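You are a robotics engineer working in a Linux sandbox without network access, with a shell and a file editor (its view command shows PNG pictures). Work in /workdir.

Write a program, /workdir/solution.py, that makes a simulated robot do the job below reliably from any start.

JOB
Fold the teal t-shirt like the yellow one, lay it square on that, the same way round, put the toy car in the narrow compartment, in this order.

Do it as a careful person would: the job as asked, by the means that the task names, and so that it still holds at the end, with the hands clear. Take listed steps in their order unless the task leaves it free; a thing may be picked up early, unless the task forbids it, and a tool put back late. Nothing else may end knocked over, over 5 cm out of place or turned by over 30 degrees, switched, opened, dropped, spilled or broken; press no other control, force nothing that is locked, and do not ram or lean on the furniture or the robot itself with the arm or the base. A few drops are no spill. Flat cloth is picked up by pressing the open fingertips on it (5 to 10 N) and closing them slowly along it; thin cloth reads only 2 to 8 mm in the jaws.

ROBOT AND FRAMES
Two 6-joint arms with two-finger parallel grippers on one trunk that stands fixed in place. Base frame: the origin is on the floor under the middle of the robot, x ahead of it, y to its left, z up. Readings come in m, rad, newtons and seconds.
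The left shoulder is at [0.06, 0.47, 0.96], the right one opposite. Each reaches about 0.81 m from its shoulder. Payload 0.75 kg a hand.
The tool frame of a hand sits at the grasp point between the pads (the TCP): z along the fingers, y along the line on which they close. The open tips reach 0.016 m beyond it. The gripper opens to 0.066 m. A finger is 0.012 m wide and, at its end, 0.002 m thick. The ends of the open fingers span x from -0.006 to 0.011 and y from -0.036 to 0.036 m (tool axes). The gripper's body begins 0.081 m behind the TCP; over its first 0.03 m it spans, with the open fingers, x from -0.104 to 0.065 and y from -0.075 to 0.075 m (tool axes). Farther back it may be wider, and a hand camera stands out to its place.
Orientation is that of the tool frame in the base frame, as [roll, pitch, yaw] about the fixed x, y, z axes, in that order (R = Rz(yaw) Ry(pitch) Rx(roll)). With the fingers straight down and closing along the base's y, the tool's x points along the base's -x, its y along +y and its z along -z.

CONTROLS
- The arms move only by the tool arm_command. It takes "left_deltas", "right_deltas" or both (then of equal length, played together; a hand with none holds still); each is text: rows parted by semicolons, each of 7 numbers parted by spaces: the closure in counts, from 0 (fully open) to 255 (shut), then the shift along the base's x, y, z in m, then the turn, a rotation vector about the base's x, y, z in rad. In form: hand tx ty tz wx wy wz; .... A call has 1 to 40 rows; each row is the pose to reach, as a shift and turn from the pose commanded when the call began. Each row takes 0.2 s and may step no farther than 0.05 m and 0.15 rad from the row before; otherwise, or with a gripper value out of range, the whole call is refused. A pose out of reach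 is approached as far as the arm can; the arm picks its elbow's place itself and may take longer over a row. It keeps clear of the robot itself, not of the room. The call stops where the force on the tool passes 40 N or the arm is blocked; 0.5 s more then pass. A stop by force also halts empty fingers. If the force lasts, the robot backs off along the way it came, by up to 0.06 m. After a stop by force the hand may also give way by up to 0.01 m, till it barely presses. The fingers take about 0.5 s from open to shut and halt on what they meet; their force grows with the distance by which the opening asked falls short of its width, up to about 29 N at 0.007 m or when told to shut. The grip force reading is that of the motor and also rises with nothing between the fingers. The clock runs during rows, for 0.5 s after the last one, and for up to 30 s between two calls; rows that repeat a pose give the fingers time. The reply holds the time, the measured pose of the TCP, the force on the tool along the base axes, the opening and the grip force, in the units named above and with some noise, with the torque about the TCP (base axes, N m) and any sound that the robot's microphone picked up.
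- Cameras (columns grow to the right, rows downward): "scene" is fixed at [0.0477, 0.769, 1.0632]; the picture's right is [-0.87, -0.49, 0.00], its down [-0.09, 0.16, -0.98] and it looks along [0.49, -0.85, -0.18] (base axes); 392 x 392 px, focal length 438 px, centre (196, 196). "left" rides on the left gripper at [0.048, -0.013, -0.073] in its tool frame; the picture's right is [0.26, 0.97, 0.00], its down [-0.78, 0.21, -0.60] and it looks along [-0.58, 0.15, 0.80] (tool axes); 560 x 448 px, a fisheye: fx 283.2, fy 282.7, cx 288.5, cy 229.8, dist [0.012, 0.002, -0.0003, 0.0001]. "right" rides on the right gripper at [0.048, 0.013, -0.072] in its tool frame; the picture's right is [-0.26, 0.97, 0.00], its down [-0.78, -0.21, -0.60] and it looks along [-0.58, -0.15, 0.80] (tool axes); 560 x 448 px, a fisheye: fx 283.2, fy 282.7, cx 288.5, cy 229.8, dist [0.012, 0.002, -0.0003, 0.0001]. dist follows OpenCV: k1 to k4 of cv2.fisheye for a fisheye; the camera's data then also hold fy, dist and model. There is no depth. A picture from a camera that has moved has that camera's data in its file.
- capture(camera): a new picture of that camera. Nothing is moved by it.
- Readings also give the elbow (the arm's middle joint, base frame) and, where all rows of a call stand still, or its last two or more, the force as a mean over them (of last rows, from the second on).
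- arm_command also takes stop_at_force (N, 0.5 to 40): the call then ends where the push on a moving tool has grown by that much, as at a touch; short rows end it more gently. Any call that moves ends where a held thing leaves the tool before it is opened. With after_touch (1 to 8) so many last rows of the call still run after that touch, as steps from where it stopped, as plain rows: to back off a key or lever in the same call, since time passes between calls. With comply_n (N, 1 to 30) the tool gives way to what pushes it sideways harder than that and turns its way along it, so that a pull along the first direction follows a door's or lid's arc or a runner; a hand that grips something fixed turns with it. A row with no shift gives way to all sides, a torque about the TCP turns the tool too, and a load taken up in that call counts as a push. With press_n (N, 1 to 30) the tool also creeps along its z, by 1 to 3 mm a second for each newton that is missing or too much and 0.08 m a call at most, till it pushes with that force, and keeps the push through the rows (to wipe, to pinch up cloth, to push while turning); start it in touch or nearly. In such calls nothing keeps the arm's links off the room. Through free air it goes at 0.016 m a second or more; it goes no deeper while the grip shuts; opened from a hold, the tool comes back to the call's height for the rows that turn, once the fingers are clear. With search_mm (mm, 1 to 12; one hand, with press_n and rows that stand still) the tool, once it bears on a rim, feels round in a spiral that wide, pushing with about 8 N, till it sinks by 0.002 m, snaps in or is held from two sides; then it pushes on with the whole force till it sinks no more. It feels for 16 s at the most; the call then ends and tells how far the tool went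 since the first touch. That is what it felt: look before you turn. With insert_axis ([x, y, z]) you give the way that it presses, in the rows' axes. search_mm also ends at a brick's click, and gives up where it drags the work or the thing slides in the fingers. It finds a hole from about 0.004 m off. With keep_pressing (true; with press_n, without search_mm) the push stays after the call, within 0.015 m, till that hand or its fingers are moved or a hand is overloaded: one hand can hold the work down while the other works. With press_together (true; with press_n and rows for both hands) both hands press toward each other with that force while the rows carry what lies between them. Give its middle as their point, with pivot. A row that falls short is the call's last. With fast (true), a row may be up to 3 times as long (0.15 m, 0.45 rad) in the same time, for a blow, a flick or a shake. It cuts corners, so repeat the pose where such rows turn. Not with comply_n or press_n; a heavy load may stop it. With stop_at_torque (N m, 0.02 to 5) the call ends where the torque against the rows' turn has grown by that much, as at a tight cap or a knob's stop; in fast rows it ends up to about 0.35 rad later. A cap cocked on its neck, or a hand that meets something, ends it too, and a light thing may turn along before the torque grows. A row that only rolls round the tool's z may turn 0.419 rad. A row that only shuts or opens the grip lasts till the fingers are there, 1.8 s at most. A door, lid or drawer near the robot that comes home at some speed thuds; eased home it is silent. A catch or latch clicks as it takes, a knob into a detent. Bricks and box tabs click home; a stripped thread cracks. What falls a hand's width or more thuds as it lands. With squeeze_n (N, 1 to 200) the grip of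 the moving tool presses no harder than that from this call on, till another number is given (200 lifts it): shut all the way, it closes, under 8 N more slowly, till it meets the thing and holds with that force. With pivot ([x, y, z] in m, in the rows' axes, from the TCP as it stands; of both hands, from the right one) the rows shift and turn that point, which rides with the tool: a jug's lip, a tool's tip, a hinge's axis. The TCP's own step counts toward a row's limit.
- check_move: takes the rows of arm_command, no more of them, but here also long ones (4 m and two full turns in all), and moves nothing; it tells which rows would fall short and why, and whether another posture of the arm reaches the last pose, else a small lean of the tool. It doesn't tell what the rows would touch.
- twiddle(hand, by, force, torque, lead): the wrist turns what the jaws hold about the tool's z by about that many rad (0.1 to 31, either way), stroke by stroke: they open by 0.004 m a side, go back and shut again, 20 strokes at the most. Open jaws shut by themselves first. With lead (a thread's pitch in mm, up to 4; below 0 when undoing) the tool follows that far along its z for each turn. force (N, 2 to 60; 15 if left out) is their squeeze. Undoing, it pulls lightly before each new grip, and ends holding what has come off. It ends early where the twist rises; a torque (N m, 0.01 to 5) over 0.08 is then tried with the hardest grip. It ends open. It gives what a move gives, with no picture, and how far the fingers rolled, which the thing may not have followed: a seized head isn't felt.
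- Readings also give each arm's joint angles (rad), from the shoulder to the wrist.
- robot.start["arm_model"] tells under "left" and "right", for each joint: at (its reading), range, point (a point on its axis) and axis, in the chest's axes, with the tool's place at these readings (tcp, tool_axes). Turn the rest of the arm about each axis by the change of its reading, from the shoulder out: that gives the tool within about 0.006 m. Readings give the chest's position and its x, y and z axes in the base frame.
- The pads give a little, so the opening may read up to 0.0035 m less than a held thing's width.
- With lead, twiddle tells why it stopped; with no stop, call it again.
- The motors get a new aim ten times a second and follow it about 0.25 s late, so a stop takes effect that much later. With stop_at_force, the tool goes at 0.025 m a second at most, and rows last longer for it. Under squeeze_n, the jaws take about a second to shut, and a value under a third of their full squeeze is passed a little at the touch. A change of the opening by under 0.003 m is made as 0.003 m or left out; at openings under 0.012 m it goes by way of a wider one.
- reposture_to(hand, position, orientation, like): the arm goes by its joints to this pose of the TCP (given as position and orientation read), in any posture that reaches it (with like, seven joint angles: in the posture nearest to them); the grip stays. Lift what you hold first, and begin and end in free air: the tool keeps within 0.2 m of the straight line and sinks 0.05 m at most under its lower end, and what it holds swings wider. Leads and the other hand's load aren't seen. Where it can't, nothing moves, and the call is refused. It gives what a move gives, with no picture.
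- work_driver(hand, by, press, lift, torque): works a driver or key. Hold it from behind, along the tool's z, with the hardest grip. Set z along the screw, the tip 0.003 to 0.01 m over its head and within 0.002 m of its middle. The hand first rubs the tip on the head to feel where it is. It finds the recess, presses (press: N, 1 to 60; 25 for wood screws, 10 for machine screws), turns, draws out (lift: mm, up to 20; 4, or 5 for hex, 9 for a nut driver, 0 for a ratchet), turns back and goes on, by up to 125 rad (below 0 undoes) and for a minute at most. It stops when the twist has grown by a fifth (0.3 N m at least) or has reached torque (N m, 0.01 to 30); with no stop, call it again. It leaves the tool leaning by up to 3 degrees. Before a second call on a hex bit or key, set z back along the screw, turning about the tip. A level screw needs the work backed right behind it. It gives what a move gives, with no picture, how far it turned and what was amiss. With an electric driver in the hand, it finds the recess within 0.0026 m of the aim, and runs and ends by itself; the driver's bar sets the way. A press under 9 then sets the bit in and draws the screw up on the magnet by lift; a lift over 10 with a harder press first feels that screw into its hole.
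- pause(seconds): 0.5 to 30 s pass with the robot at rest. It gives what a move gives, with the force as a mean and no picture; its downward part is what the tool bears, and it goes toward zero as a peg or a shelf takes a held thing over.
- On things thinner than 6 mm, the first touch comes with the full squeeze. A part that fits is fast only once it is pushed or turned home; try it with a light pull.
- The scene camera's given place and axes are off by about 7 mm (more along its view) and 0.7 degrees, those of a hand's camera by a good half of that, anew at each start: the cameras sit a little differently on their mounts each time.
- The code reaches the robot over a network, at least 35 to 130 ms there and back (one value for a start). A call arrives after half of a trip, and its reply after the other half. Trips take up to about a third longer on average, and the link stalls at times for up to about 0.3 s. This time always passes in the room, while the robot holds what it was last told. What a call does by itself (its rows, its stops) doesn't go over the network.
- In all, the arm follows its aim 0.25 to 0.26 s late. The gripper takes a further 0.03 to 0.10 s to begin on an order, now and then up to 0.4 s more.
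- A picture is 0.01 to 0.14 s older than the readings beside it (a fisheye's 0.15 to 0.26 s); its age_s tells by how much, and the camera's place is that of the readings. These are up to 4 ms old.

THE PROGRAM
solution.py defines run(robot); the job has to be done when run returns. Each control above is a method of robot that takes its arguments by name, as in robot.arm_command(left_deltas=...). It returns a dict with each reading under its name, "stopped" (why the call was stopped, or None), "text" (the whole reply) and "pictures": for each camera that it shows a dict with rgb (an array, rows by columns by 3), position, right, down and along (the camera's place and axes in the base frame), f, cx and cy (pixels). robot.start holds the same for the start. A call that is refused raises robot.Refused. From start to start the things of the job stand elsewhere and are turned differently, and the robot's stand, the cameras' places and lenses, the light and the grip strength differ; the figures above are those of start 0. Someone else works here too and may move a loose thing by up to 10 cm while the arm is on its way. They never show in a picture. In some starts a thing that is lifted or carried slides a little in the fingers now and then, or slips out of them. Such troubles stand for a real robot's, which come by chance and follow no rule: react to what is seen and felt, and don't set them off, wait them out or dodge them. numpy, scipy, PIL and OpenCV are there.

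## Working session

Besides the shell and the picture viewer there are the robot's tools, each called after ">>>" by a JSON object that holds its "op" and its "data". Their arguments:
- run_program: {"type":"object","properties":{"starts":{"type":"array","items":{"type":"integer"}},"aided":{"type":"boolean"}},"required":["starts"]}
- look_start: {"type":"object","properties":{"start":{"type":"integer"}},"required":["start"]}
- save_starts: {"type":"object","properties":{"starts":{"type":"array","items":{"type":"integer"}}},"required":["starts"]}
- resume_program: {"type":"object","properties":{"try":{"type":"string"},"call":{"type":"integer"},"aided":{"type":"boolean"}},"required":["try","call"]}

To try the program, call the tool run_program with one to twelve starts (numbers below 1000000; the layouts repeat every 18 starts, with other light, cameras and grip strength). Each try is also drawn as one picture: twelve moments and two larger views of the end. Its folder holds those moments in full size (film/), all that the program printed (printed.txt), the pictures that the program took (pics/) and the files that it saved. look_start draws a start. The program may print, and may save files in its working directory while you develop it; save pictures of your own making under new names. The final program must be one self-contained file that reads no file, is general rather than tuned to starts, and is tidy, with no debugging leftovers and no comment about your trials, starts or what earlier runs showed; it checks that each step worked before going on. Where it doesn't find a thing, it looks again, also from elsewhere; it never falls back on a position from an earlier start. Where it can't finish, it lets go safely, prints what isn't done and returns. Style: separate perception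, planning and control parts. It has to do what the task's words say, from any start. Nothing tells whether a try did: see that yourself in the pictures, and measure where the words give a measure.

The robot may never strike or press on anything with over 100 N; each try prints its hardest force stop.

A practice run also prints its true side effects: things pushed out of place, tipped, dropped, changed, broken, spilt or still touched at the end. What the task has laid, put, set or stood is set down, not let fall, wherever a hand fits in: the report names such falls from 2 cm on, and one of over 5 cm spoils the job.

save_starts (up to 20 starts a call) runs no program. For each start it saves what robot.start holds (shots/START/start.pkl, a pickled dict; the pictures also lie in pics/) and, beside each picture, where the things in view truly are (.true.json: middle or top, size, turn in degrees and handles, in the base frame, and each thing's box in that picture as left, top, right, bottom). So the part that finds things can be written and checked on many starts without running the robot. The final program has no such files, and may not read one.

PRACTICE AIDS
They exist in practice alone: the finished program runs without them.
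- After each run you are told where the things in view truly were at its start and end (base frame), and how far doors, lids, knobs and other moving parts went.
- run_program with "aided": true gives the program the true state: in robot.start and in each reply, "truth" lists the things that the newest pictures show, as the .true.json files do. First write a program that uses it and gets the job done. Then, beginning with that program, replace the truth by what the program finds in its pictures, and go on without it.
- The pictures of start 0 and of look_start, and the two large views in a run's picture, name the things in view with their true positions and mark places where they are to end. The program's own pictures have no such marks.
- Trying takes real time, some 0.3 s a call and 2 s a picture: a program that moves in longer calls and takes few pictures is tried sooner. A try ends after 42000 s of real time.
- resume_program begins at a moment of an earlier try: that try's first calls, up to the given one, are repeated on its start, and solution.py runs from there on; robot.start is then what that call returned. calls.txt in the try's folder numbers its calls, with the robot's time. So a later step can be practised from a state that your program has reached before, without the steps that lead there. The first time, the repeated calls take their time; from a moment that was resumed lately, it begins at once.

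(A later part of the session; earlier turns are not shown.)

```bash
cd /workdir; cat src/e_task.py
```

```text
# =====================================================================================
# The job
# =====================================================================================

MOST_STEPS = 40
PARKED = {"left": Pose(np.array([0.33, 0.42, 1.05]), tool_axes(0.0)),
          "right": Pose(np.array([0.3, -0.25, 1.0]), tool_axes(rad(30)))}
VIEWPOINTS = ((-25, 0.0, -0.05), (20, 0.0, 0.04), (-55, 0.05, -0.12), (0, 0.12, 0.08), (-10, -0.08, 0.0))
FOLDING, LAYING, STOWING = "fold the t-shirt", "lay it on the yellow one", "put the car in the compartment"


class Job:
    """The steps of the job. Each looks first, checks what the last one left, and names the next."""

    def __init__(self, robot):
        self.robot = robot
        self.hands = Hands(robot)
        self.arms = self.hands.arms
        self.undone = [FOLDING, LAYING, STOWING]
        self.bench = self.room = self.box = self.pile = self.compartment = self.car = self.heap = None
        self.home = None            # where the box stood when it was first moved
        self.shirt_place = self.collar = None
        self.way_back = None        # how to put back a held thing other than the shirt
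        self.surveys = self.failed_liftings = self.foldings = 0

    def work(self, step, most=MOST_STEPS):
        for _ in range(most):
            try:
                step = step()
            except (Failure, ValueError, self.robot.Refused) as trouble:
                print(f"Trouble in {step.__name__}: {trouble}")
                self.let_go()
            if step is None:
                return

    # ---------------------------------------------------------------- looking

    def views_of(self, place, height):
        """Ever more pictures of a place, from several sides."""
        hand, other = HANDS if place[1] > self.bench.right else HANDS[::-1]
        views, side = [], SIDES[hand]
        aside = {} if self.hands.holding[other] else {other: PARKED[other]}
        for yaw, ahead, across in VIEWPOINTS:
            pose = viewing(self.arms[hand], place + [ahead, across * side], height, rad(yaw) * side)
            self.hands.travel(FULL_OPENING, **{hand: pose}, **aside)
            views += self.hands.look(hand)
            yield views

    def look_at_shirt(self, level=0.004, height=0.45, enough=None):
        """Find the shirt; looks on till all of it is seen, or as much as is `enough`."""
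        shirt = None
        for views in self.views_of(self.shirt_place, height):
            shirt = find_shirt(views, level)
            if shirt and (enough(shirt) if enough else shirt.whole and len(views) > 1):
                break
        if shirt is None:
            self.shirt_place = self.box.centre if self.shirt_place[1] > 0 else hanging_place(self.bench)
            raise Failure("the teal shirt is not seen")
        self.heap = shirt.block(0.0)._replace(top=TABLE_Z + 2 * PACKET_HEIGHT)
        self.shirt_place = self.heap.centre
        return shirt

    def look_at_box(self):
        """Find the box again, and with it what it holds; gives the pictures."""
        for views in self.views_of(self.box.centre, 0.42):
            box = find_box(views, self.pile) if len(views) > 1 else None
            if box and dist(box.size, self.box.size) < 0.015:
                self.box_is_at(box._replace(size=self.box.size))
                return views
        raise Failure("the box is not seen")

    def box_is_at(self, box):
        self.pile, self.compartment = self.pile.carried(self.box, box), self.compartment.carried(self.box, box)
        self.box = box

    def floor_at(self, place):
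        """The height of what a thing at this place would rest on."""
        if self.box.distance(place) > 0:
            return 0.0
        if self.compartment.distance(place) < 0.003:
            return COMPARTMENT_FLOOR
        return PILE_HEIGHT + PACKET_HEIGHT * (LAYING not in self.undone)

    def car_in(self, views):
        """The car in these pictures, on the table or in the box."""
        for floor in (0.0, COMPARTMENT_FLOOR, self.floor_at(self.pile.centre)):
            car = find_car(views, floor)
            if car and self.floor_at(car.centre) == floor:
                return car
        return None

    def look_at_car(self):
        """Find the car where it was last, else anywhere on the table."""
        places = [np.array([self.bench.near + ahead, y]) for ahead in (0.15, 0.42) for y in (-0.4, -0.1, 0.2)]
        for place in [self.car.centre] + places:
            for views in itertools.islice(self.views_of(place, 0.33), 2):
                car = self.car_in(views[-1:])
                if car:
                    self.car = car
                    return
        raise Failure("the car is not seen")

    # ---------------------------------------------------------------- getting ready

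    def survey(self):
        hands, views = self.hands, []
        shift = np.array([(0.0, 0.0, 0.0), (0.03, -0.05, 0.02), (-0.02, 0.04, 0.01)])[self.surveys % 3]
        self.surveys += 1
        hands.rest()
        for poses in survey_poses(shift):
            hands.travel(**poses)
            views += hands.look(*HANDS)
        table = calibrate(views, list(self.arms.values()))
        self.bench = bench_on(table)
        hands.aim = {h: hands.pose(h) for h in HANDS}
        self.pile, self.car = find_pile(views), find_car(views)
        self.box = self.pile and find_box(views, self.pile)
        shirt = find_shirt(views, 0.004)
        if not (self.box and self.car and shirt):
            raise Failure("not all things of the job are seen")
        self.shirt_place = shirt.block(0.0).centre
        self.compartment = find_compartment(views, self.box, self.pile)
        self.room = Room(views, table, [self.box, self.car, shirt.block(0.0)])
        return self.spread

    def make_way(self, needed):
        """Take the car off the blocks that are needed."""
        for _ in range(5):
            self.look_at_car()
            parking = parking_place(self.arms, self.bench, self.room, needed, self.car)
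            if min(block.distance(self.car.outline()).min() for block in needed) > 0.016:
                return
            if dist(self.car.centre, parking.centre) < 0.012:
                return
            self.carry_car(parking)
        raise Failure("the car stays in the way")

    # ---------------------------------------------------------------- folding

    def spread(self):
        """Lift the shirt by a sleeve, take its lowest corner, and lay it out with one side folded over."""
        hands, left = self.hands, self.arms["left"]
        self.undone = [FOLDING, LAYING, STOWING]
        shirt = self.look_at_shirt()
        if self.box.distance(shirt.outline).min() < 0 or self.shirt_place[1] < self.bench.right:
            return self.fetch
        aside = box_off_the_bench(self.bench, self.home or self.box)
        if self.box.offset(aside) > 0.03 or folding_space(self.bench).distance(self.car.outline()).min() < 0:
            self.make_way([folding_space(self.bench), *passing(self.box, aside)])
            self.move_box(aside, 0.015)
            shirt = self.look_at_shirt()
        corner = corner_to_lift(left, shirt, self.bench, self.failed_liftings // 2)
        self.failed_liftings += 1
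        if corner is None:
            return self.fetch
        hands.travel(FULL_OPENING, right=round_the_hanging_end(self.arms["right"], self.bench)[0])
        hands.pinch(lambda extra: {"left": corner_pinch(left, corner, 0.012 + extra)}, 0.03)
        self.shirt_place = np.array([self.bench.near + 0.15, self.bench.right + 0.2])
        hands.move(0.04, left=hoisting(left, hands.aim["left"], self.bench))
        span = self.take_hanging_end()
        self.failed_liftings = 0
        hands.move(**diagonal_lay(self.arms, self.bench, span))
        hands.release(["left"], 0.03)
        self.lay_out()
        return self.fold_side

    def take_hanging_end(self):
        """Take the hanging shirt's lowest end with the right hand; gives the length between the hands."""
        hands, arm = self.hands, self.arms["right"]
        arc = round_the_hanging_end(arm, self.bench)
        for _ in range(3):
            views = hands.look("right", wait=1.0)
            hands.move(0.04, 0.13, right=arc[1:])
            holder = hands.pose("left").tip
            ends = hanging_ends(views + hands.look("right"), holder)
            if ends:
                end = max(ends, key=lambda end: dist(end, holder)) - 0.004 * UP
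                hands.move(0.03, opening=0.055, right=taking_the_end(arm, self.bench, end))
                hands.set_opening(["right"], SHUT, 2)
                if hands.holding["right"]:
                    return dist(holder, end)
            hands.move(0.04, 0.13, FULL_OPENING, right=arc[::-1])
        raise Failure("the shirt's hanging end was not caught")

    def lay_out(self):
        """Take the shoulder above the hem corner that the right hand holds, and lay the shirt on its front."""
        hands = self.hands
        shirt = self.look_at_shirt(enough=lambda shirt: shirt.star is not None)
        lie = fit_pattern(shirt, OPEN_TOP)
        if lie.fit < 0.8 or shirt.star is None or dist(lie.table(HEM_CORNER), hands.pose("right").tip[:2]) > 0.09:
            raise Failure("the shirt has not come to lie open on its back")
        hands.pinch(lambda extra: {"left": shoulder_pinch(self.arms["left"], shirt, lie, 0.018 + extra)})
        held = hands.held()
        if not 0.27 < dist(held["left"].tip, held["right"].tip) < 0.36:
            raise Failure("the hands do not hold the ends of one side")
        ways, turning = curtain_lay(self.arms, self.bench, held)
        hands.move(0.033, **ways)
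        hands.move(0.02, right=turning)
        hands.release(HANDS)
        self.shirt_place = np.array([self.bench.near + 0.15, self.bench.right + 0.18])

    def fetch(self):
        """Bring a shirt that lies in the box or off the bench back onto the bench."""
        hand = min(HANDS, key=lambda h: self.arms[h].radius(self.shirt_place))
        shirt = self.look_at_shirt(self.floor_at(self.shirt_place) + 0.01)
        pose = fetching_pinch(self.arms[hand], shirt, self.box, self.floor_at)
        self.hands.pinch(lambda extra: {hand: raised(pose, -extra)}, 0.04)
        self.hands.move(0.035, **{hand: setting_down(self.arms[hand], raised(pose, 0.05), self.bench)})
        self.hands.release([hand], 0.04)
        self.shirt_place = hanging_place(self.bench)
        return self.spread

    def start_again(self, fault):
        print("The shirt is folded anew:", fault)
        self.foldings += 1
        return self.spread

    def leeway(self):
        """By how much the checks on the folds are eased, so that the job does not go round for ever."""
        return 0.004 * self.foldings

    def fold_side(self):
        """Fold the side that still lies open over the back."""
        shirt = self.look_at_shirt()
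        lie = fit_pattern(shirt, OPEN_SIDE)
        corner = shirt.corner_near(lie.table(HEM_CORNER))
        folded = np.median(folded_edge(shirt, lie))
        if lie.fit < 0.85 or corner is None or shirt.star is not None or abs(folded - 0.08) > 0.025 + self.leeway():
            return self.start_again("it does not lie flat on its front with one side folded")
        self.collar = lie.angle + np.pi / 2
        self.hands.pinch(lambda extra: {"left": sleeve_pinch(self.arms["left"], shirt, lie, 0.013 + extra),
                                        "right": hem_pinch(self.arms["right"], corner, 0.016 + extra)}, 0.023)
        crease = np.clip(STRIP_WIDTH - folded, 0.07, 0.085)
        self.hands.move(0.025, 0.13, **side_fold(self.arms, lie, self.hands.held(), crease))
        self.hands.release(HANDS)
        return self.fold_across

    def fold_across(self):
        """Turn the strip's collar toward the robot, then fold the collar half over the hem half."""
        shirt = self.look_at_shirt(0.008, 0.48)
        strip = shirt.block(self.collar)
        if np.abs(strip.size - (STRIP_LENGTH, STRIP_WIDTH)).max() > 0.035 + self.leeway():
            return self.start_again("its sides are not folded in")
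        if abs(wrap(strip.yaw - np.pi)) > rad(25):
            self.hands.drag("left", strip_swing(self.arms["left"], self.bench, strip))
            self.collar, self.shirt_place = np.pi, np.array([self.bench.near + 0.17, 0.13])
            return self.fold_across
        strip = strip.facing(0.0)
        self.hands.scoop(side_scoops(strip, shirt.sides(strip, FLIP_HOLD - strip.size[0] / 2), SQUARELY), 0.045)
        self.hands.move(0.025, 0.13, **collar_flip(self.arms, self.bench, strip, self.hands.held()))
        self.hands.withdraw(0.04)
        self.shirt_place = self.shirt_place - [0.06, 0.0]
        return self.lay_on_pile

    # ---------------------------------------------------------------- laying

    def lay_on_pile(self):
        """Bring the box within reach of both hands, and carry the folded shirt onto the yellow one."""
        views = self.look_at_box()
        self.pile = find_pile(views) or self.pile
        self.compartment = find_compartment(views, self.box, self.pile)
        shirt = self.look_at_shirt(0.018, 0.38)
        packet = shirt.block(0.0)
        if shirt.star is None or np.abs(packet.size - PACKET_SIZE).max() > 0.028 + self.leeway():
            return self.start_again("it has not come out in the size of the yellow one")
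        self.undone = [LAYING, STOWING]
        scoops = side_scoops(packet, shirt.sides(packet, packet.size[0] / 2 - CARRY_HOLD), ASLANT)
        place = box_for_laying(self.arms, self.bench, self.room, self.box, self.pile, scoops)
        if place is not self.box:
            self.make_way(scooping_space(self.arms, packet, scoops) + passing(self.box, place, self.home or self.box))
            self.slide_box(place)
            return self.lay_on_pile
        self.hands.scoop(scoops, 0.064)
        self.hands.move(0.02, 0.08, **carrying(self.arms, packet, self.hands.held(), self.pile))
        self.hands.withdraw(0.03)
        return self.check_pile

    def check_pile(self):
        self.look_at_box()
        self.shirt_place = self.pile.centre
        shirt = self.look_at_shirt(PILE_HEIGHT + PACKET_HEIGHT, 0.42)
        local = self.pile.local(shirt.outline)
        overhang = np.abs(np.abs([local.min(0), local.max(0)]) - PACKET_SIZE / 2).max()
        if shirt.star is None or overhang > 0.026 + self.leeway():
            return self.start_again("it does not lie square on the yellow one")
        self.undone = [STOWING]
        return self.stow_car

    # ---------------------------------------------------------------- the car and the box

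    def stow_car(self):
        """Put the box back where it stood, and the car into its narrow compartment."""
        self.return_box()
        self.look_at_car()
        if self.compartment.distance(self.car.centre) > 0:
            self.carry_car(self.car._replace(centre=self.compartment.centre, yaw=self.compartment.yaw + np.pi / 2))
            return self.stow_car
        self.undone = []
        return None

    def carry_car(self, goal):
        """Carry the car to its goal or, if no hand reaches both, to where the other hand can take it on."""
        hands, obstacles = self.hands, [self.box, self.heap]
        able = [h for h in HANDS if self.arms[h].radius([self.car.centre, goal.centre]).max() < CAR_REACH]
        hand = min(able or HANDS, key=lambda h: self.arms[h].radius(self.car.centre))
        arm = self.arms[hand]
        goal = goal if able else handover_place(self.arms, self.bench, self.room, obstacles, self.car)
        goal = goal._replace(top=TABLE_Z + self.floor_at(goal.centre) + CAR_HEIGHT)
        hands.travel(FULL_OPENING, **{hand: raised(car_grip(arm, self.car), 0.11)})
        car = self.car_in(hands.look(hand))
        if car is None or dist(car.centre, self.car.centre) > 0.02:
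            raise Failure("the car is no longer where it was")
        grip = car_grip(arm, car)
        hands.move(0.02, opening=0.056, **{hand: raised(grip, 0.045)})
        hands.move(0.015, **{hand: hands.corrected(hand, grip)})
        hands.set_opening([hand], SHUT, 3)
        self.way_back = []
        if not 0.018 < hands.width[hand] < 0.045:
            raise Failure("the car was not caught")
        way = car_way(arm, obstacles, car, goal)
        self.way_back = way[-2::-1] + [grip]
        hands.move(0.022, **{hand: way})
        hands.move(0.012, **{hand: hands.corrected(hand, raised(car_grip(arm, goal), -0.002))})
        hands.release([hand], hands.width[hand] + 0.008)
        self.car, self.way_back = goal, None

    def return_box(self):
        self.move_box(self.home or self.box, 0.018)
        self.home = None

    def move_box(self, place, leeway):
        """Slide the box till it is seen to stand at this place."""
        for attempt in range(4):
            self.look_at_box()
            if self.box.offset(place) < leeway + 0.005 * attempt:
                return
            self.slide_box(place)
        raise Failure("the box does not come to its place")

    def slide_box(self, place):
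        """Take the box by its end wall and slide it."""
        hands, arm = self.hands, self.arms["right"]
        hands.travel(0.03, right=wall_grip(arm, self.box, 0.17))
        hands.move(0.018, right=wall_grip(arm, self.box, 0.047))
        hands.set_opening(["right"], SHUT, 3)
        self.way_back = []
        if not hands.holding["right"]:
            raise Failure("the box's wall was not caught")
        self.home = self.home or self.box
        hands.move(0.02, 0.06, right=wall_grip(arm, place, 0.047, wall_twist(self.box, place)))
        hands.release(["right"], 0.03)
        self.way_back = None
        self.box_is_at(place)

    # ---------------------------------------------------------------- ending

    def let_go(self):
        """Set down what the hands hold, and send them to rest."""
        hands, way_back, self.way_back = self.hands, self.way_back, None
        holding = [h for h in HANDS if hands.holding[h]]
        hands.holding = {h: False for h in HANDS}
        for action in (lambda: hands.release([h for h in HANDS if h not in holding[:1]], 0.04),
                       lambda: hands.move(**{h: setting_down(self.arms[h], hands.aim[h], self.bench)
                                             if way_back is None else way_back for h in holding[:1]}),
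                       lambda: hands.release(holding[:1], 0.04, 0.14), hands.rest):
            try:
                action()
            except (Failure, self.robot.Refused) as trouble:
                print("Trouble in letting go:", trouble)

    def tidy_up(self):
        if self.home:
            self.return_box()
        self.hands.rest()


def run(robot):
    job = Job(robot)
    job.work(job.survey)
    job.work(job.tidy_up, 3)
    print("Not done: " + ", ".join(job.undone) if job.undone else "The job is done.")
```

```bash
cd /workdir; cat src/c_planning.py
```

```text
# =====================================================================================
# Planning: poses
# =====================================================================================

HAND_HULL = np.array([(0.065, 0.0, -0.09), (0.0, 0.06, -0.06), (0.0, -0.06, -0.06), (-0.115, 0.0, -0.125),
                      *itertools.product((-0.022, 0.022), (-0.075, 0.075), (-0.097, -0.115))])
CAMERA_PLACE, CLEAR_SIGHT = np.array([0.048, 0.0, -0.089]), np.array([-0.22, 0.0, 1.0])     # in the tool's axes
GOOD_MARGIN = 0.15
NEAREST_X = 0.265       # the hands keep this far from the trunk
SIDES = {"left": 1, "right": -1}
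REST = {h: Pose(np.array([0.36, 0.3 * side, 1.08]), FINGERS_DOWN) for h, side in SIDES.items()}


def raised(pose, height):
    return Pose(pose.tip + UP * height, pose.R)


def backed(pose, distance):
    return Pose(pose.tip - pose.R[:, 2] * distance, pose.R)


def yaw_of(pose):
    return heading(-perp(pose.R[:2, 1]))


def nearer_way_round(yaw, direction):
    """The yaw or its opposite, whichever is nearer to the direction."""
    return direction + wrap(2 * (yaw - direction)) / 2


def reaching(arm, tip, yaw, toward=None, least=0.0):
    """The pose at `tip` that leans least, toward the arm's bearing unless told otherwise."""
    tip = np.asarray(tip, float)
    toward = arm.bearing(tip) if toward is None else toward
    most = 50 + 400 * np.clip(tip[2] - TABLE_Z - 0.04, 0, 0.15)
    poses = [Pose(tip, tool_axes(yaw, lean, toward)) for lean in np.arange(least, rad(most), rad(2))]
    return max(poses, key=lambda pose: min(arm.margin(pose), GOOD_MARGIN))


def sidelong(arm, tip, yaw, toward, lean=rad(40)):
    """A pose that leans this way, or as nearly so as the arm's reach allows."""
    sense = np.sign(wrap(arm.bearing(tip) - toward))
    poses = [Pose(tip, tool_axes(yaw, lean + min(swing / 2, rad(9)), toward + sense * swing))
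             for swing in rad(np.arange(0, 50, 2))]
    return max(poses, key=lambda pose: min(arm.margin(pose), 0.1))


def pinching(arm, place, yaw, height=0.0):
    """The pose for a pinch: it leans only so that both fingertips stay level."""
    toward = nearer_way_round(yaw, arm.bearing(place))
    R = reaching(arm, above(place, height - 0.012), yaw, toward).R
    return Pose(above(place, height) + 0.006 * np.clip(R[2, 0] / 0.15, -1, 1) * R[:, 0], R)


def scooping(arm, edge, inward, yaw, depth, height, opening):
    """A pose leaning over an edge, its lower fingertip at that depth within the edge and that height."""
    R = sidelong(arm, above(edge + along(inward) * 0.04, 0.015), yaw, nearer_way_round(yaw + np.pi / 2, inward)).R
    return Pose(above(edge + along(inward) * depth, height) + R[:, 1] * np.sign(R[2, 1]) * opening / 2, R)


def viewing(arm, target, height, yaw):
    """A pose whose camera sees the target from that height, clear of the fingers."""
    poses = []
    for lean in rad(sorted(range(-20, 50, 2), key=abs)):
        R = tool_axes(yaw, lean, arm.bearing(target))
        sight = R @ CLEAR_SIGHT
        poses.append(Pose(above(target, 0.0) + sight * height / sight[2] - R @ CAMERA_PLACE, R))
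    return max(poses, key=lambda pose: min(arm.margin(pose), GOOD_MARGIN, arm.radius(pose.tip) - 0.1,
                                           GOOD_MARGIN + pose.tip[0] - NEAREST_X))


def survey_poses(shift):
    """Poses of both hands whose pictures, taken together, show the table from many sides."""
    plan = [((0.36, 0.30, 1.12), 0, 0, 0), ((0.44, 0.42, 1.05), 60, 0, 0), ((0.42, 0.38, 1.0), 20, 25, -90),
            ((0.40, 0.25, 1.0), -20, 25, 90), ((0.34, 0.2, 0.92), -10, 0, 0), ((0.42, 0.26, 1.10), -80, 0, 0),
            ((0.56, 0.25, 1.08), -150, 22, -25), ((0.52, 0.22, 1.05), -30, 15, -25)]
    return [{h: Pose((np.array(tip) + shift) * [1, side, 1], tool_axes(rad(yaw * side), rad(lean), rad(toward * side)))
             for h, side in SIDES.items()} for tip, yaw, lean, toward in plan]


# =====================================================================================
# Planning: unfolding and folding
# =====================================================================================

Bench = namedtuple("Bench", "near right left")      # the part of the table where the shirt is folded
STRIP_WIDTH, STRIP_LENGTH, PACKET_SIZE = 0.155, 0.385, np.array([0.195, 0.18])
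HANGING_END_Z, HANGING_LENGTH = 0.93, 0.41


def bench_on(table):
    return Bench(table.near, min(-0.05, table.left - 0.39), table.left)


def ways_through(arms, legs, yaws):
    """Poses for both hands; a leg gives each hand's x, y, height and, unless it is the usual one, yaw."""
    return {h: [reaching(arms[h], above(leg[i][:2], leg[i][2]), (*leg[i], yaws[i])[3]) for leg in legs]
            for i, h in enumerate(HANDS)}


def corner_to_lift(arm, shirt, bench, attempt):
    """The corner to lift the shirt by: a sleeve's tip if one is known, else near and sharp corners in turn."""
    def usable(corner):
        return (arm.radius(corner.place) < 0.67 and corner.place[0] > bench.near + 0.005
                and bench.right - 0.03 < corner.place[1] < bench.left)

    corners = sorted(filter(usable, shirt.corners()), key=lambda c: arm.radius(c.place) + (c.sharpness < rad(60)))
    choice = [tip for tip in open_sleeve_tips(shirt) if usable(tip)] + corners
    return choice[attempt % len(choice)] if choice else None


def corner_pinch(arm, corner, depth):
    place = corner.place + depth * corner.inward
    return pinching(arm, place, nearer_way_round(heading(corner.inward), arm.bearing(place)))


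def hanging_place(bench):
    return np.array([max(bench.near + 0.14, 0.42), bench.right + 0.17])


def hoisting(arm, start, bench):
    place = hanging_place(bench)
    return [raised(start, 0.04),
            reaching(arm, np.append((start.tip[:2] + place) / 2, 1.1), arm.bearing(place), least=rad(30)),
            reaching(arm, np.append(place, HANGING_END_Z + HANGING_LENGTH), arm.bearing(place), least=rad(60))]


def round_the_hanging_end(arm, bench):
    """Three poses on an arc round the hanging shirt's end, looking at it."""
    place = hanging_place(bench)
    ways = arm.bearing(place) + rad([45, 0, -40])
    return [Pose(np.append(place + [0, -0.03] - along(way) * 0.18, HANGING_END_Z + 0.04), tool_axes(way, rad(lean)))
            for way, lean in zip(ways, (65, 42, 65))]


def taking_the_end(arm, bench, end):
    pose = Pose(end, tool_axes(arm.bearing(hanging_place(bench)) - rad(35), rad(78)))
    return [backed(pose, distance) for distance in (0.06, 0.02, -0.008)]


def diagonal_lay(arms, bench, span):
    """Stretch the shirt between the hands, then lay it down while drawing it toward the robot."""
    x, y = np.clip(bench.near + 0.015, 0.27, 0.35), min(bench.right + 0.05, bench.left - 0.41)
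    start = hanging_place(bench)[0] + 0.03
    legs = [((start, y + 0.33, 0.5), (start, y + 0.03, 0.26))]
    legs += [((x + ahead, y + span - 0.02, height), (x + ahead, y, height))
             for ahead, height in ((0.23, 0.335), (0.275, 0.305), (0.195, 0.215), (0.035, 0.06), (0.0, 0.02))]
    return ways_through(arms, legs, rad([-45, 60]))


def setting_down(arm, start, bench):
    """A way that lays cloth, held by one hand, down on the bench."""
    if start.tip[2] < TABLE_Z + 0.04:
        return [Pose(np.maximum(start.tip, [bench.near + 0.02, -1.0, 0.0]), start.R)]
    place = hanging_place(bench)
    out = along(arm.bearing(place))
    legs = [((2 * start.tip[:2] + place) / 3, 0.38), (place, 0.42), (place + 0.05 * out, 0.27), (place - 0.1 * out, 0.03)]
    return [reaching(arm, above(*leg), arm.bearing(place)) for leg in legs]


def shoulder_pinch(arm, shirt, lie, depth):
    """A pinch on the shoulder, beside the collar, where the first fold is to run."""
    points = lie.pattern(shirt.outline)
    top = points[np.abs(points[:, 0] - 0.105) < 0.004, 1].max()
    return pinching(arm, lie.table((0.105, top - depth)), lie.angle)


def curtain_lay(arms, bench, held):
    """Lift the shirt by a shoulder and a hem corner and lay it out flat, the held side folded over.

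    Gives both hands' ways, and the right hand's further way that turns the hem corner over."""
    left, right = held["left"].tip, held["right"].tip
    x, y, span = max(bench.near + 0.04, 0.29), bench.right + 0.012, dist(left[:2], right[:2])
    far, yaws = min(x + 0.44, 0.795), (0.0, rad(65))
    yaw = yaw_of(held["left"])
    legs = [((left[0] - 0.01, left[1], 0.05, yaw), (right[0] + 0.005, right[1] + 0.003, 0.04)),
            ((x + 0.2, y + span - 0.02, 0.26, yaw / 2), (x + 0.08, y, 0.24))]
    for x_left, up_left, x_right, up_right in (
            (far - 0.16, 0.375, far - 0.24, 0.36), (far, 0.345, far - 0.10, 0.32), (x + 0.36, 0.29, x + 0.31, 0.26),
            (x + 0.28, 0.245, x + 0.255, 0.21), (x + 0.15, 0.14, x + 0.13, 0.125),
            (x + 0.02, 0.035, x - 0.005, 0.045), (x, 0.018, x - 0.03, 0.025)):
        apart = np.sqrt(span ** 2 - (x_left - x_right) ** 2 - (up_left - up_right) ** 2)
        legs.append(((x_left, y + apart, up_left), (x_right, y, up_right)))
    turning = [reaching(arms["right"], above((x + ahead, y), height), yaws[1])
               for ahead, height in ((-0.025, 0.042), (0.0, 0.046), (0.02, 0.034), (0.032, 0.017))]
    return ways_through(arms, legs, yaws), turning


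def hem_pinch(arm, corner, depth):
    return pinching(arm, corner.place + depth * corner.inward, heading(corner.inward) - np.pi / 2)


def sleeve_pinch(arm, shirt, lie, depth):
    """A pinch on the sleeve's upper edge near its tip, with the wrist wound up for turning it over."""
    outward = unit(lie.table(SLEEVE_TIP) - lie.table(SHOULDER))
    place = shirt.nearest(lie.table(SLEEVE_TIP) - 0.03 * outward) - depth * perp(outward)
    return pinching(arm, place, min(heading(outward) + np.pi, arm.bearing(place) + rad(160)))


def side_fold(arms, lie, held, crease):
    """Fold the open side over at the crease; the left hand rolls so that the sleeve turns over with it."""
    left, right = (lie.pattern(held[h].tip) for h in HANDS)
    sleeve, hem = left[0] - crease, max(right[0] - crease - 0.004, 0.038)
    yaws = [yaw_of(held[h]) % (2 * np.pi) for h in HANDS]
    ways = {h: [] for h in HANDS}
    for out, up, up_hem, rolled in ((0.97, 0.2, 0.015, 0.0), (0.6, 0.65, 0.035, 0.25), (0.05, 0.98, 0.048, 0.5),
                                    (-0.4, 0.88, 0.045, 0.75), (-0.75, 0.55, 0.033, 0.95), (-0.97, 0.2, 0.018, 1.0)):
        yaw = yaws[0] + rolled * (lie.angle + rad(30) - yaws[0])
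        tip = above(lie.table((crease + out * sleeve, left[1])), up * sleeve)
        ways["left"].append(sidelong(arms["left"], tip, yaw, lie.angle - np.pi / 2, rad(35)) if rolled
                            else Pose(tip, held["left"].R))
        tip = above(lie.table((right[0] - hem + out * hem, right[1])), up_hem)
        ways["right"].append(reaching(arms["right"], tip, yaws[1]))
    return ways


def strip_swing(arm, bench, strip):
    """Draw the strip round by its hem end, on an arc, till the collar points to the robot."""
    radius, start, end = 0.205, strip.yaw - np.pi, rad(-10)
    first = strip.at((0.085 - strip.size[0] / 2 + radius, 0))
    last = np.array([min(bench.near + 0.311, 0.655), 0.12]) - radius * along(end)
    poses = []
    for share in np.linspace(0, 1, 9):
        angle, pivot = start + share * (end - start), first + min(share / 0.375, 1) * (last - first)
        poses.append(pinching(arm, pivot + radius * along(angle), angle, 0.005))
    return poses


PACKET_Y = 0.125
FLIP_HOLD, CARRY_HOLD = 0.085, 0.06     # how far from the collar the hands hold for the last fold, and for carrying
SQUARELY = {"left": 0.0, "right": 0.0}
ASLANT = {"left": rad(10), "right": rad(-30)}       # yaws that keep the hands' bodies away from the box


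def side_scoops(block, edges, slants):
    """For each hand its edge, the heading that leads in from there, and its yaw."""
    return {h: (edge, block.yaw - side * np.pi / 2, block.yaw + slants[h])
            for (h, side), edge in zip(SIDES.items(), edges)}


def collar_flip(arms, bench, strip, held):
    """Draw the strip back, then roll its collar half over the hem half, low, so that the sides stay folded."""
    left, right = (held[h].tip[:2] for h in HANDS)
    start = strip._replace(centre=(left + right) / 2)
    back = strip._replace(centre=np.array([max(bench.near - 0.085, NEAREST_X), PACKET_Y]), yaw=0.0)
    half, end = dist(left, right) / 2 + 0.011, strip.size[0] - FLIP_HOLD - 0.083
    legs = [(start, 0.0, 0.02, 0), (back, 0.015, 0.025, 0), (back, 0.0, 0.06, 45), (back, 0.01, 0.075, 85),
            (back, 0.05, 0.085, 120), (back, end - 0.01, 0.085, 135), (back, end, 0.055, 146),
            (back, end - 0.003, 0.03, 150)]
    return abreast(arms, half, legs, SQUARELY)


def abreast(arms, half, legs, slants):
    """Ways for hands that hold both sides; a leg gives a block, how far ahead in it, the height and the roll."""
    return {h: [sidelong(arms[h], above(block.at((ahead, side * half)), height),
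                         block.yaw + slants[h] + side * rad(roll), block.yaw + slants[h] - side * np.pi / 2)
                for block, ahead, height, roll in legs] for h, side in SIDES.items()}


def carrying(arms, packet, held, pile):
    """Carry the packet onto the pile: its hanging fold touches first, and the rest is laid out from there."""
    left, right = (held[h].tip[:2] for h in HANDS)
    hold, top = packet.local((left + right) / 2), pile.top - TABLE_Z
    start, end = packet._replace(centre=packet.at(hold)), pile._replace(centre=pile.at(hold))
    legs = [(start, 0.0, 0.04, 0), (start, -0.025, 0.12, -10), (start, -0.03, 0.2, -15), (end, -0.072, 0.2, -15),
            (end, -0.063, top + 0.11, -15), (end, -0.018, top + 0.07, -15), (end, 0.006, top + 0.045, -10),
            (end, 0.006, top + 0.026, 0)]
    return abreast(arms, dist(left, right) / 2 + 0.002, legs, ASLANT)


def fetching_pinch(arm, shirt, box, floor_at):
    """A pinch on a stray shirt: well within its outline, near the arm and clear of the box's walls."""
    plan = Plan(TABLE_Z, shirt.outline.min(0) - 0.01, shirt.outline.max(0) + 0.01)
    depth = ndimage.distance_transform_edt(plan.filled(shirt.outline)) * plan.cell
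    places = plan.points[..., :2]
    worth = (np.minimum(np.minimum(depth, 0.04), np.abs(box.distance(places)) - 0.02)
             - 0.1 * np.maximum(arm.radius(places), 0.45))
    place = places[np.unravel_index(np.argmax(np.where(depth > 0, worth, -1)), worth.shape)]
    return pinching(arm, place, arm.bearing(place), floor_at(place))


# =====================================================================================
# Planning: the box and the car
# =====================================================================================

def wall_grip(arm, box, height, twist=0.0):
    """A pose astride the box's end wall."""
    return reaching(arm, above(box.at((-box.size[0] / 2, 0)), height), box.yaw + twist + np.pi / 2)


def wall_twist(box, place):
    """The wall gives in the grip, so a box that is turned on the spot needs the hand to turn farther."""
    on_the_spot = dist(box.centre, place.centre) < 0.04
    return np.clip(2 * wrap(place.yaw - box.yaw), -rad(5), rad(5)) * on_the_spot


def scooping_hull(arm, scoop):
    """The points of a scooping hand that come lower than the box's rim."""
    poses = [scooping(arm, *scoop, depth, 0.0, FULL_OPENING) for depth in (-0.016, 0.02)]
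    points = np.concatenate([pose.tip + HAND_HULL @ pose.R.T for pose in poses])
    return points[points[:, 2] < TABLE_Z + BOX_HEIGHT + 0.005]


def box_for_laying(arms, bench, room, box, pile, scoops):
    """Where the box must stand for both hands to reach the pile, with room to take up the packet."""
    hand = scooping_hull(arms["right"], scoops["right"])

    def worth(place):
        left_side, end_wall = pile.carried(box, place).at((0.045, 0.07)), place.at((-box.size[0] / 2, 0))
        return min(0.735 - arms["left"].radius(left_side), place.distance(hand).min() - 0.005,
                   room.at(place.outline()).min() + 0.005, end_wall[0] - NEAREST_X + 0.025,
                   place.centre[0] - bench.near - 0.045)

    best = max((box._replace(centre=np.array([x, y]), yaw=yaw) for yaw in rad([5, 10, 15, 20])
                for x in np.arange(0.39, 0.47, 0.005) for y in np.arange(-0.26, -0.18, 0.005)), key=worth)
    return box if worth(box) > min(worth(best) - 0.01, 0.0) else best


def box_off_the_bench(bench, box):
    """Where the box leaves the bench free: where it stands, if it does so there."""
    outline = box.outline()
    if outline[outline[:, 0] < bench.near + 0.36, 1].max(initial=-1.0) < bench.right - 0.07:
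        return box
    return box._replace(centre=np.array([max(box.centre[0], bench.near + 0.3), bench.right - 0.08 - box.size[1] / 2]),
                        yaw=0.0)


def passing(*stops):
    """The blocks that the box fills on its way from stop to stop."""
    return [a._replace(centre=a.centre + share * (b.centre - a.centre), yaw=a.yaw + share * wrap(b.yaw - a.yaw))
            for a, b in zip(stops, stops[1:]) for share in np.linspace(0, 1, 6)]


def folding_space(bench):
    return Block(np.array([bench.near + 0.25, (bench.left + bench.right - 0.04) / 2]), 0.0,
                 np.array([0.6, bench.left - bench.right + 0.04]), TABLE_Z)


def scooping_space(arms, packet, scoops):
    """The packet, and the space that the hands need beside it."""
    return [packet] + [block_around(np.r_[scooping_hull(arms[h], scoops[h])[:, :2], [scoops[h][0]]], TABLE_Z)
                       for h in HANDS]


def free_place(bench, room, needed, car, cost):
    """The car at a roomy place off the blocks that are needed; `cost` ranks equally roomy places."""
    def clearance(places):
        return np.min([block.distance(places) for block in needed]
                      + [room.at(places) - 0.012, places[:, 0] - bench.near, bench.left - places[:, 1] - 0.02], 0)

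    places = room.plan.points[..., :2].reshape(-1, 2)
    place = places[np.argmax(np.minimum(clearance(places), 0.06) - cost(places))]
    return max((car._replace(centre=place, yaw=yaw) for yaw in rad([90, 120, 60, 30, 150, 0])),
               key=lambda parked: min(clearance(parked.outline()).min(), 0.03))


def parking_place(arms, bench, room, needed, car):
    """Where the car can wait: near it and, if may be, within the right hand's reach."""
    def cost(places):
        left, right = (np.abs(arms[h].radius(places) - 0.39) < 0.17 for h in HANDS)
        return 0.02 * np.linalg.norm(places - car.centre, axis=1) + np.where(right, 0, np.where(left, 0.015, 1))

    return free_place(bench, room, needed, car, cost)


def handover_place(arms, bench, room, needed, car):
    """Where one hand can leave the car for the other; only the left one may have to lean there."""
    left, right = (arms[h].radius for h in HANDS)
    car = free_place(bench, room, needed, car, lambda places: 0.4 * np.maximum(left(places) - 0.05, right(places)))
    return car._replace(yaw=arms["left"].bearing(car.centre))


CAR_GRIP = 0.015        # the fingertips' height over the car's underside
CAR_CLEARANCE, CAR_REACH = 0.015, 0.66


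def car_grip(arm, car):
    """A pose astride the middle of the car's body."""
    return reaching(arm, np.append(car.centre, car.top - CAR_HEIGHT + CAR_GRIP),
                    nearer_way_round(car.yaw, arm.bearing(car.centre) + rad(20)))


def car_way(arm, obstacles, car, goal):
    """Carry the car low, and lift it only over what stands in its way."""
    start, end = car_grip(arm, car), car_grip(arm, goal)
    poses = [between(start, end, share) for share in np.linspace(0, 1, 31)]
    low = min(start.tip[2], end.tip[2])
    heights = np.array([max([low] + [block.top + CAR_GRIP for block in obstacles if block.distance(pose.tip) < 0.045])
                        for pose in poses])
    over = np.nonzero(heights > low)[0]
    first, last = (max(over[0] - 1, 0), min(over[-1] + 1, 30)) if len(over) else (0, 30)
    legs = [(0, heights[0]), (first, heights[0]), (first, heights.max()), (last, heights.max()), (last, heights[-1]),
            (30, heights[-1])]
    return [Pose(np.append(poses[i].tip[:2], z + CAR_CLEARANCE), poses[i].R) for i, z in dict.fromkeys(legs)]
```

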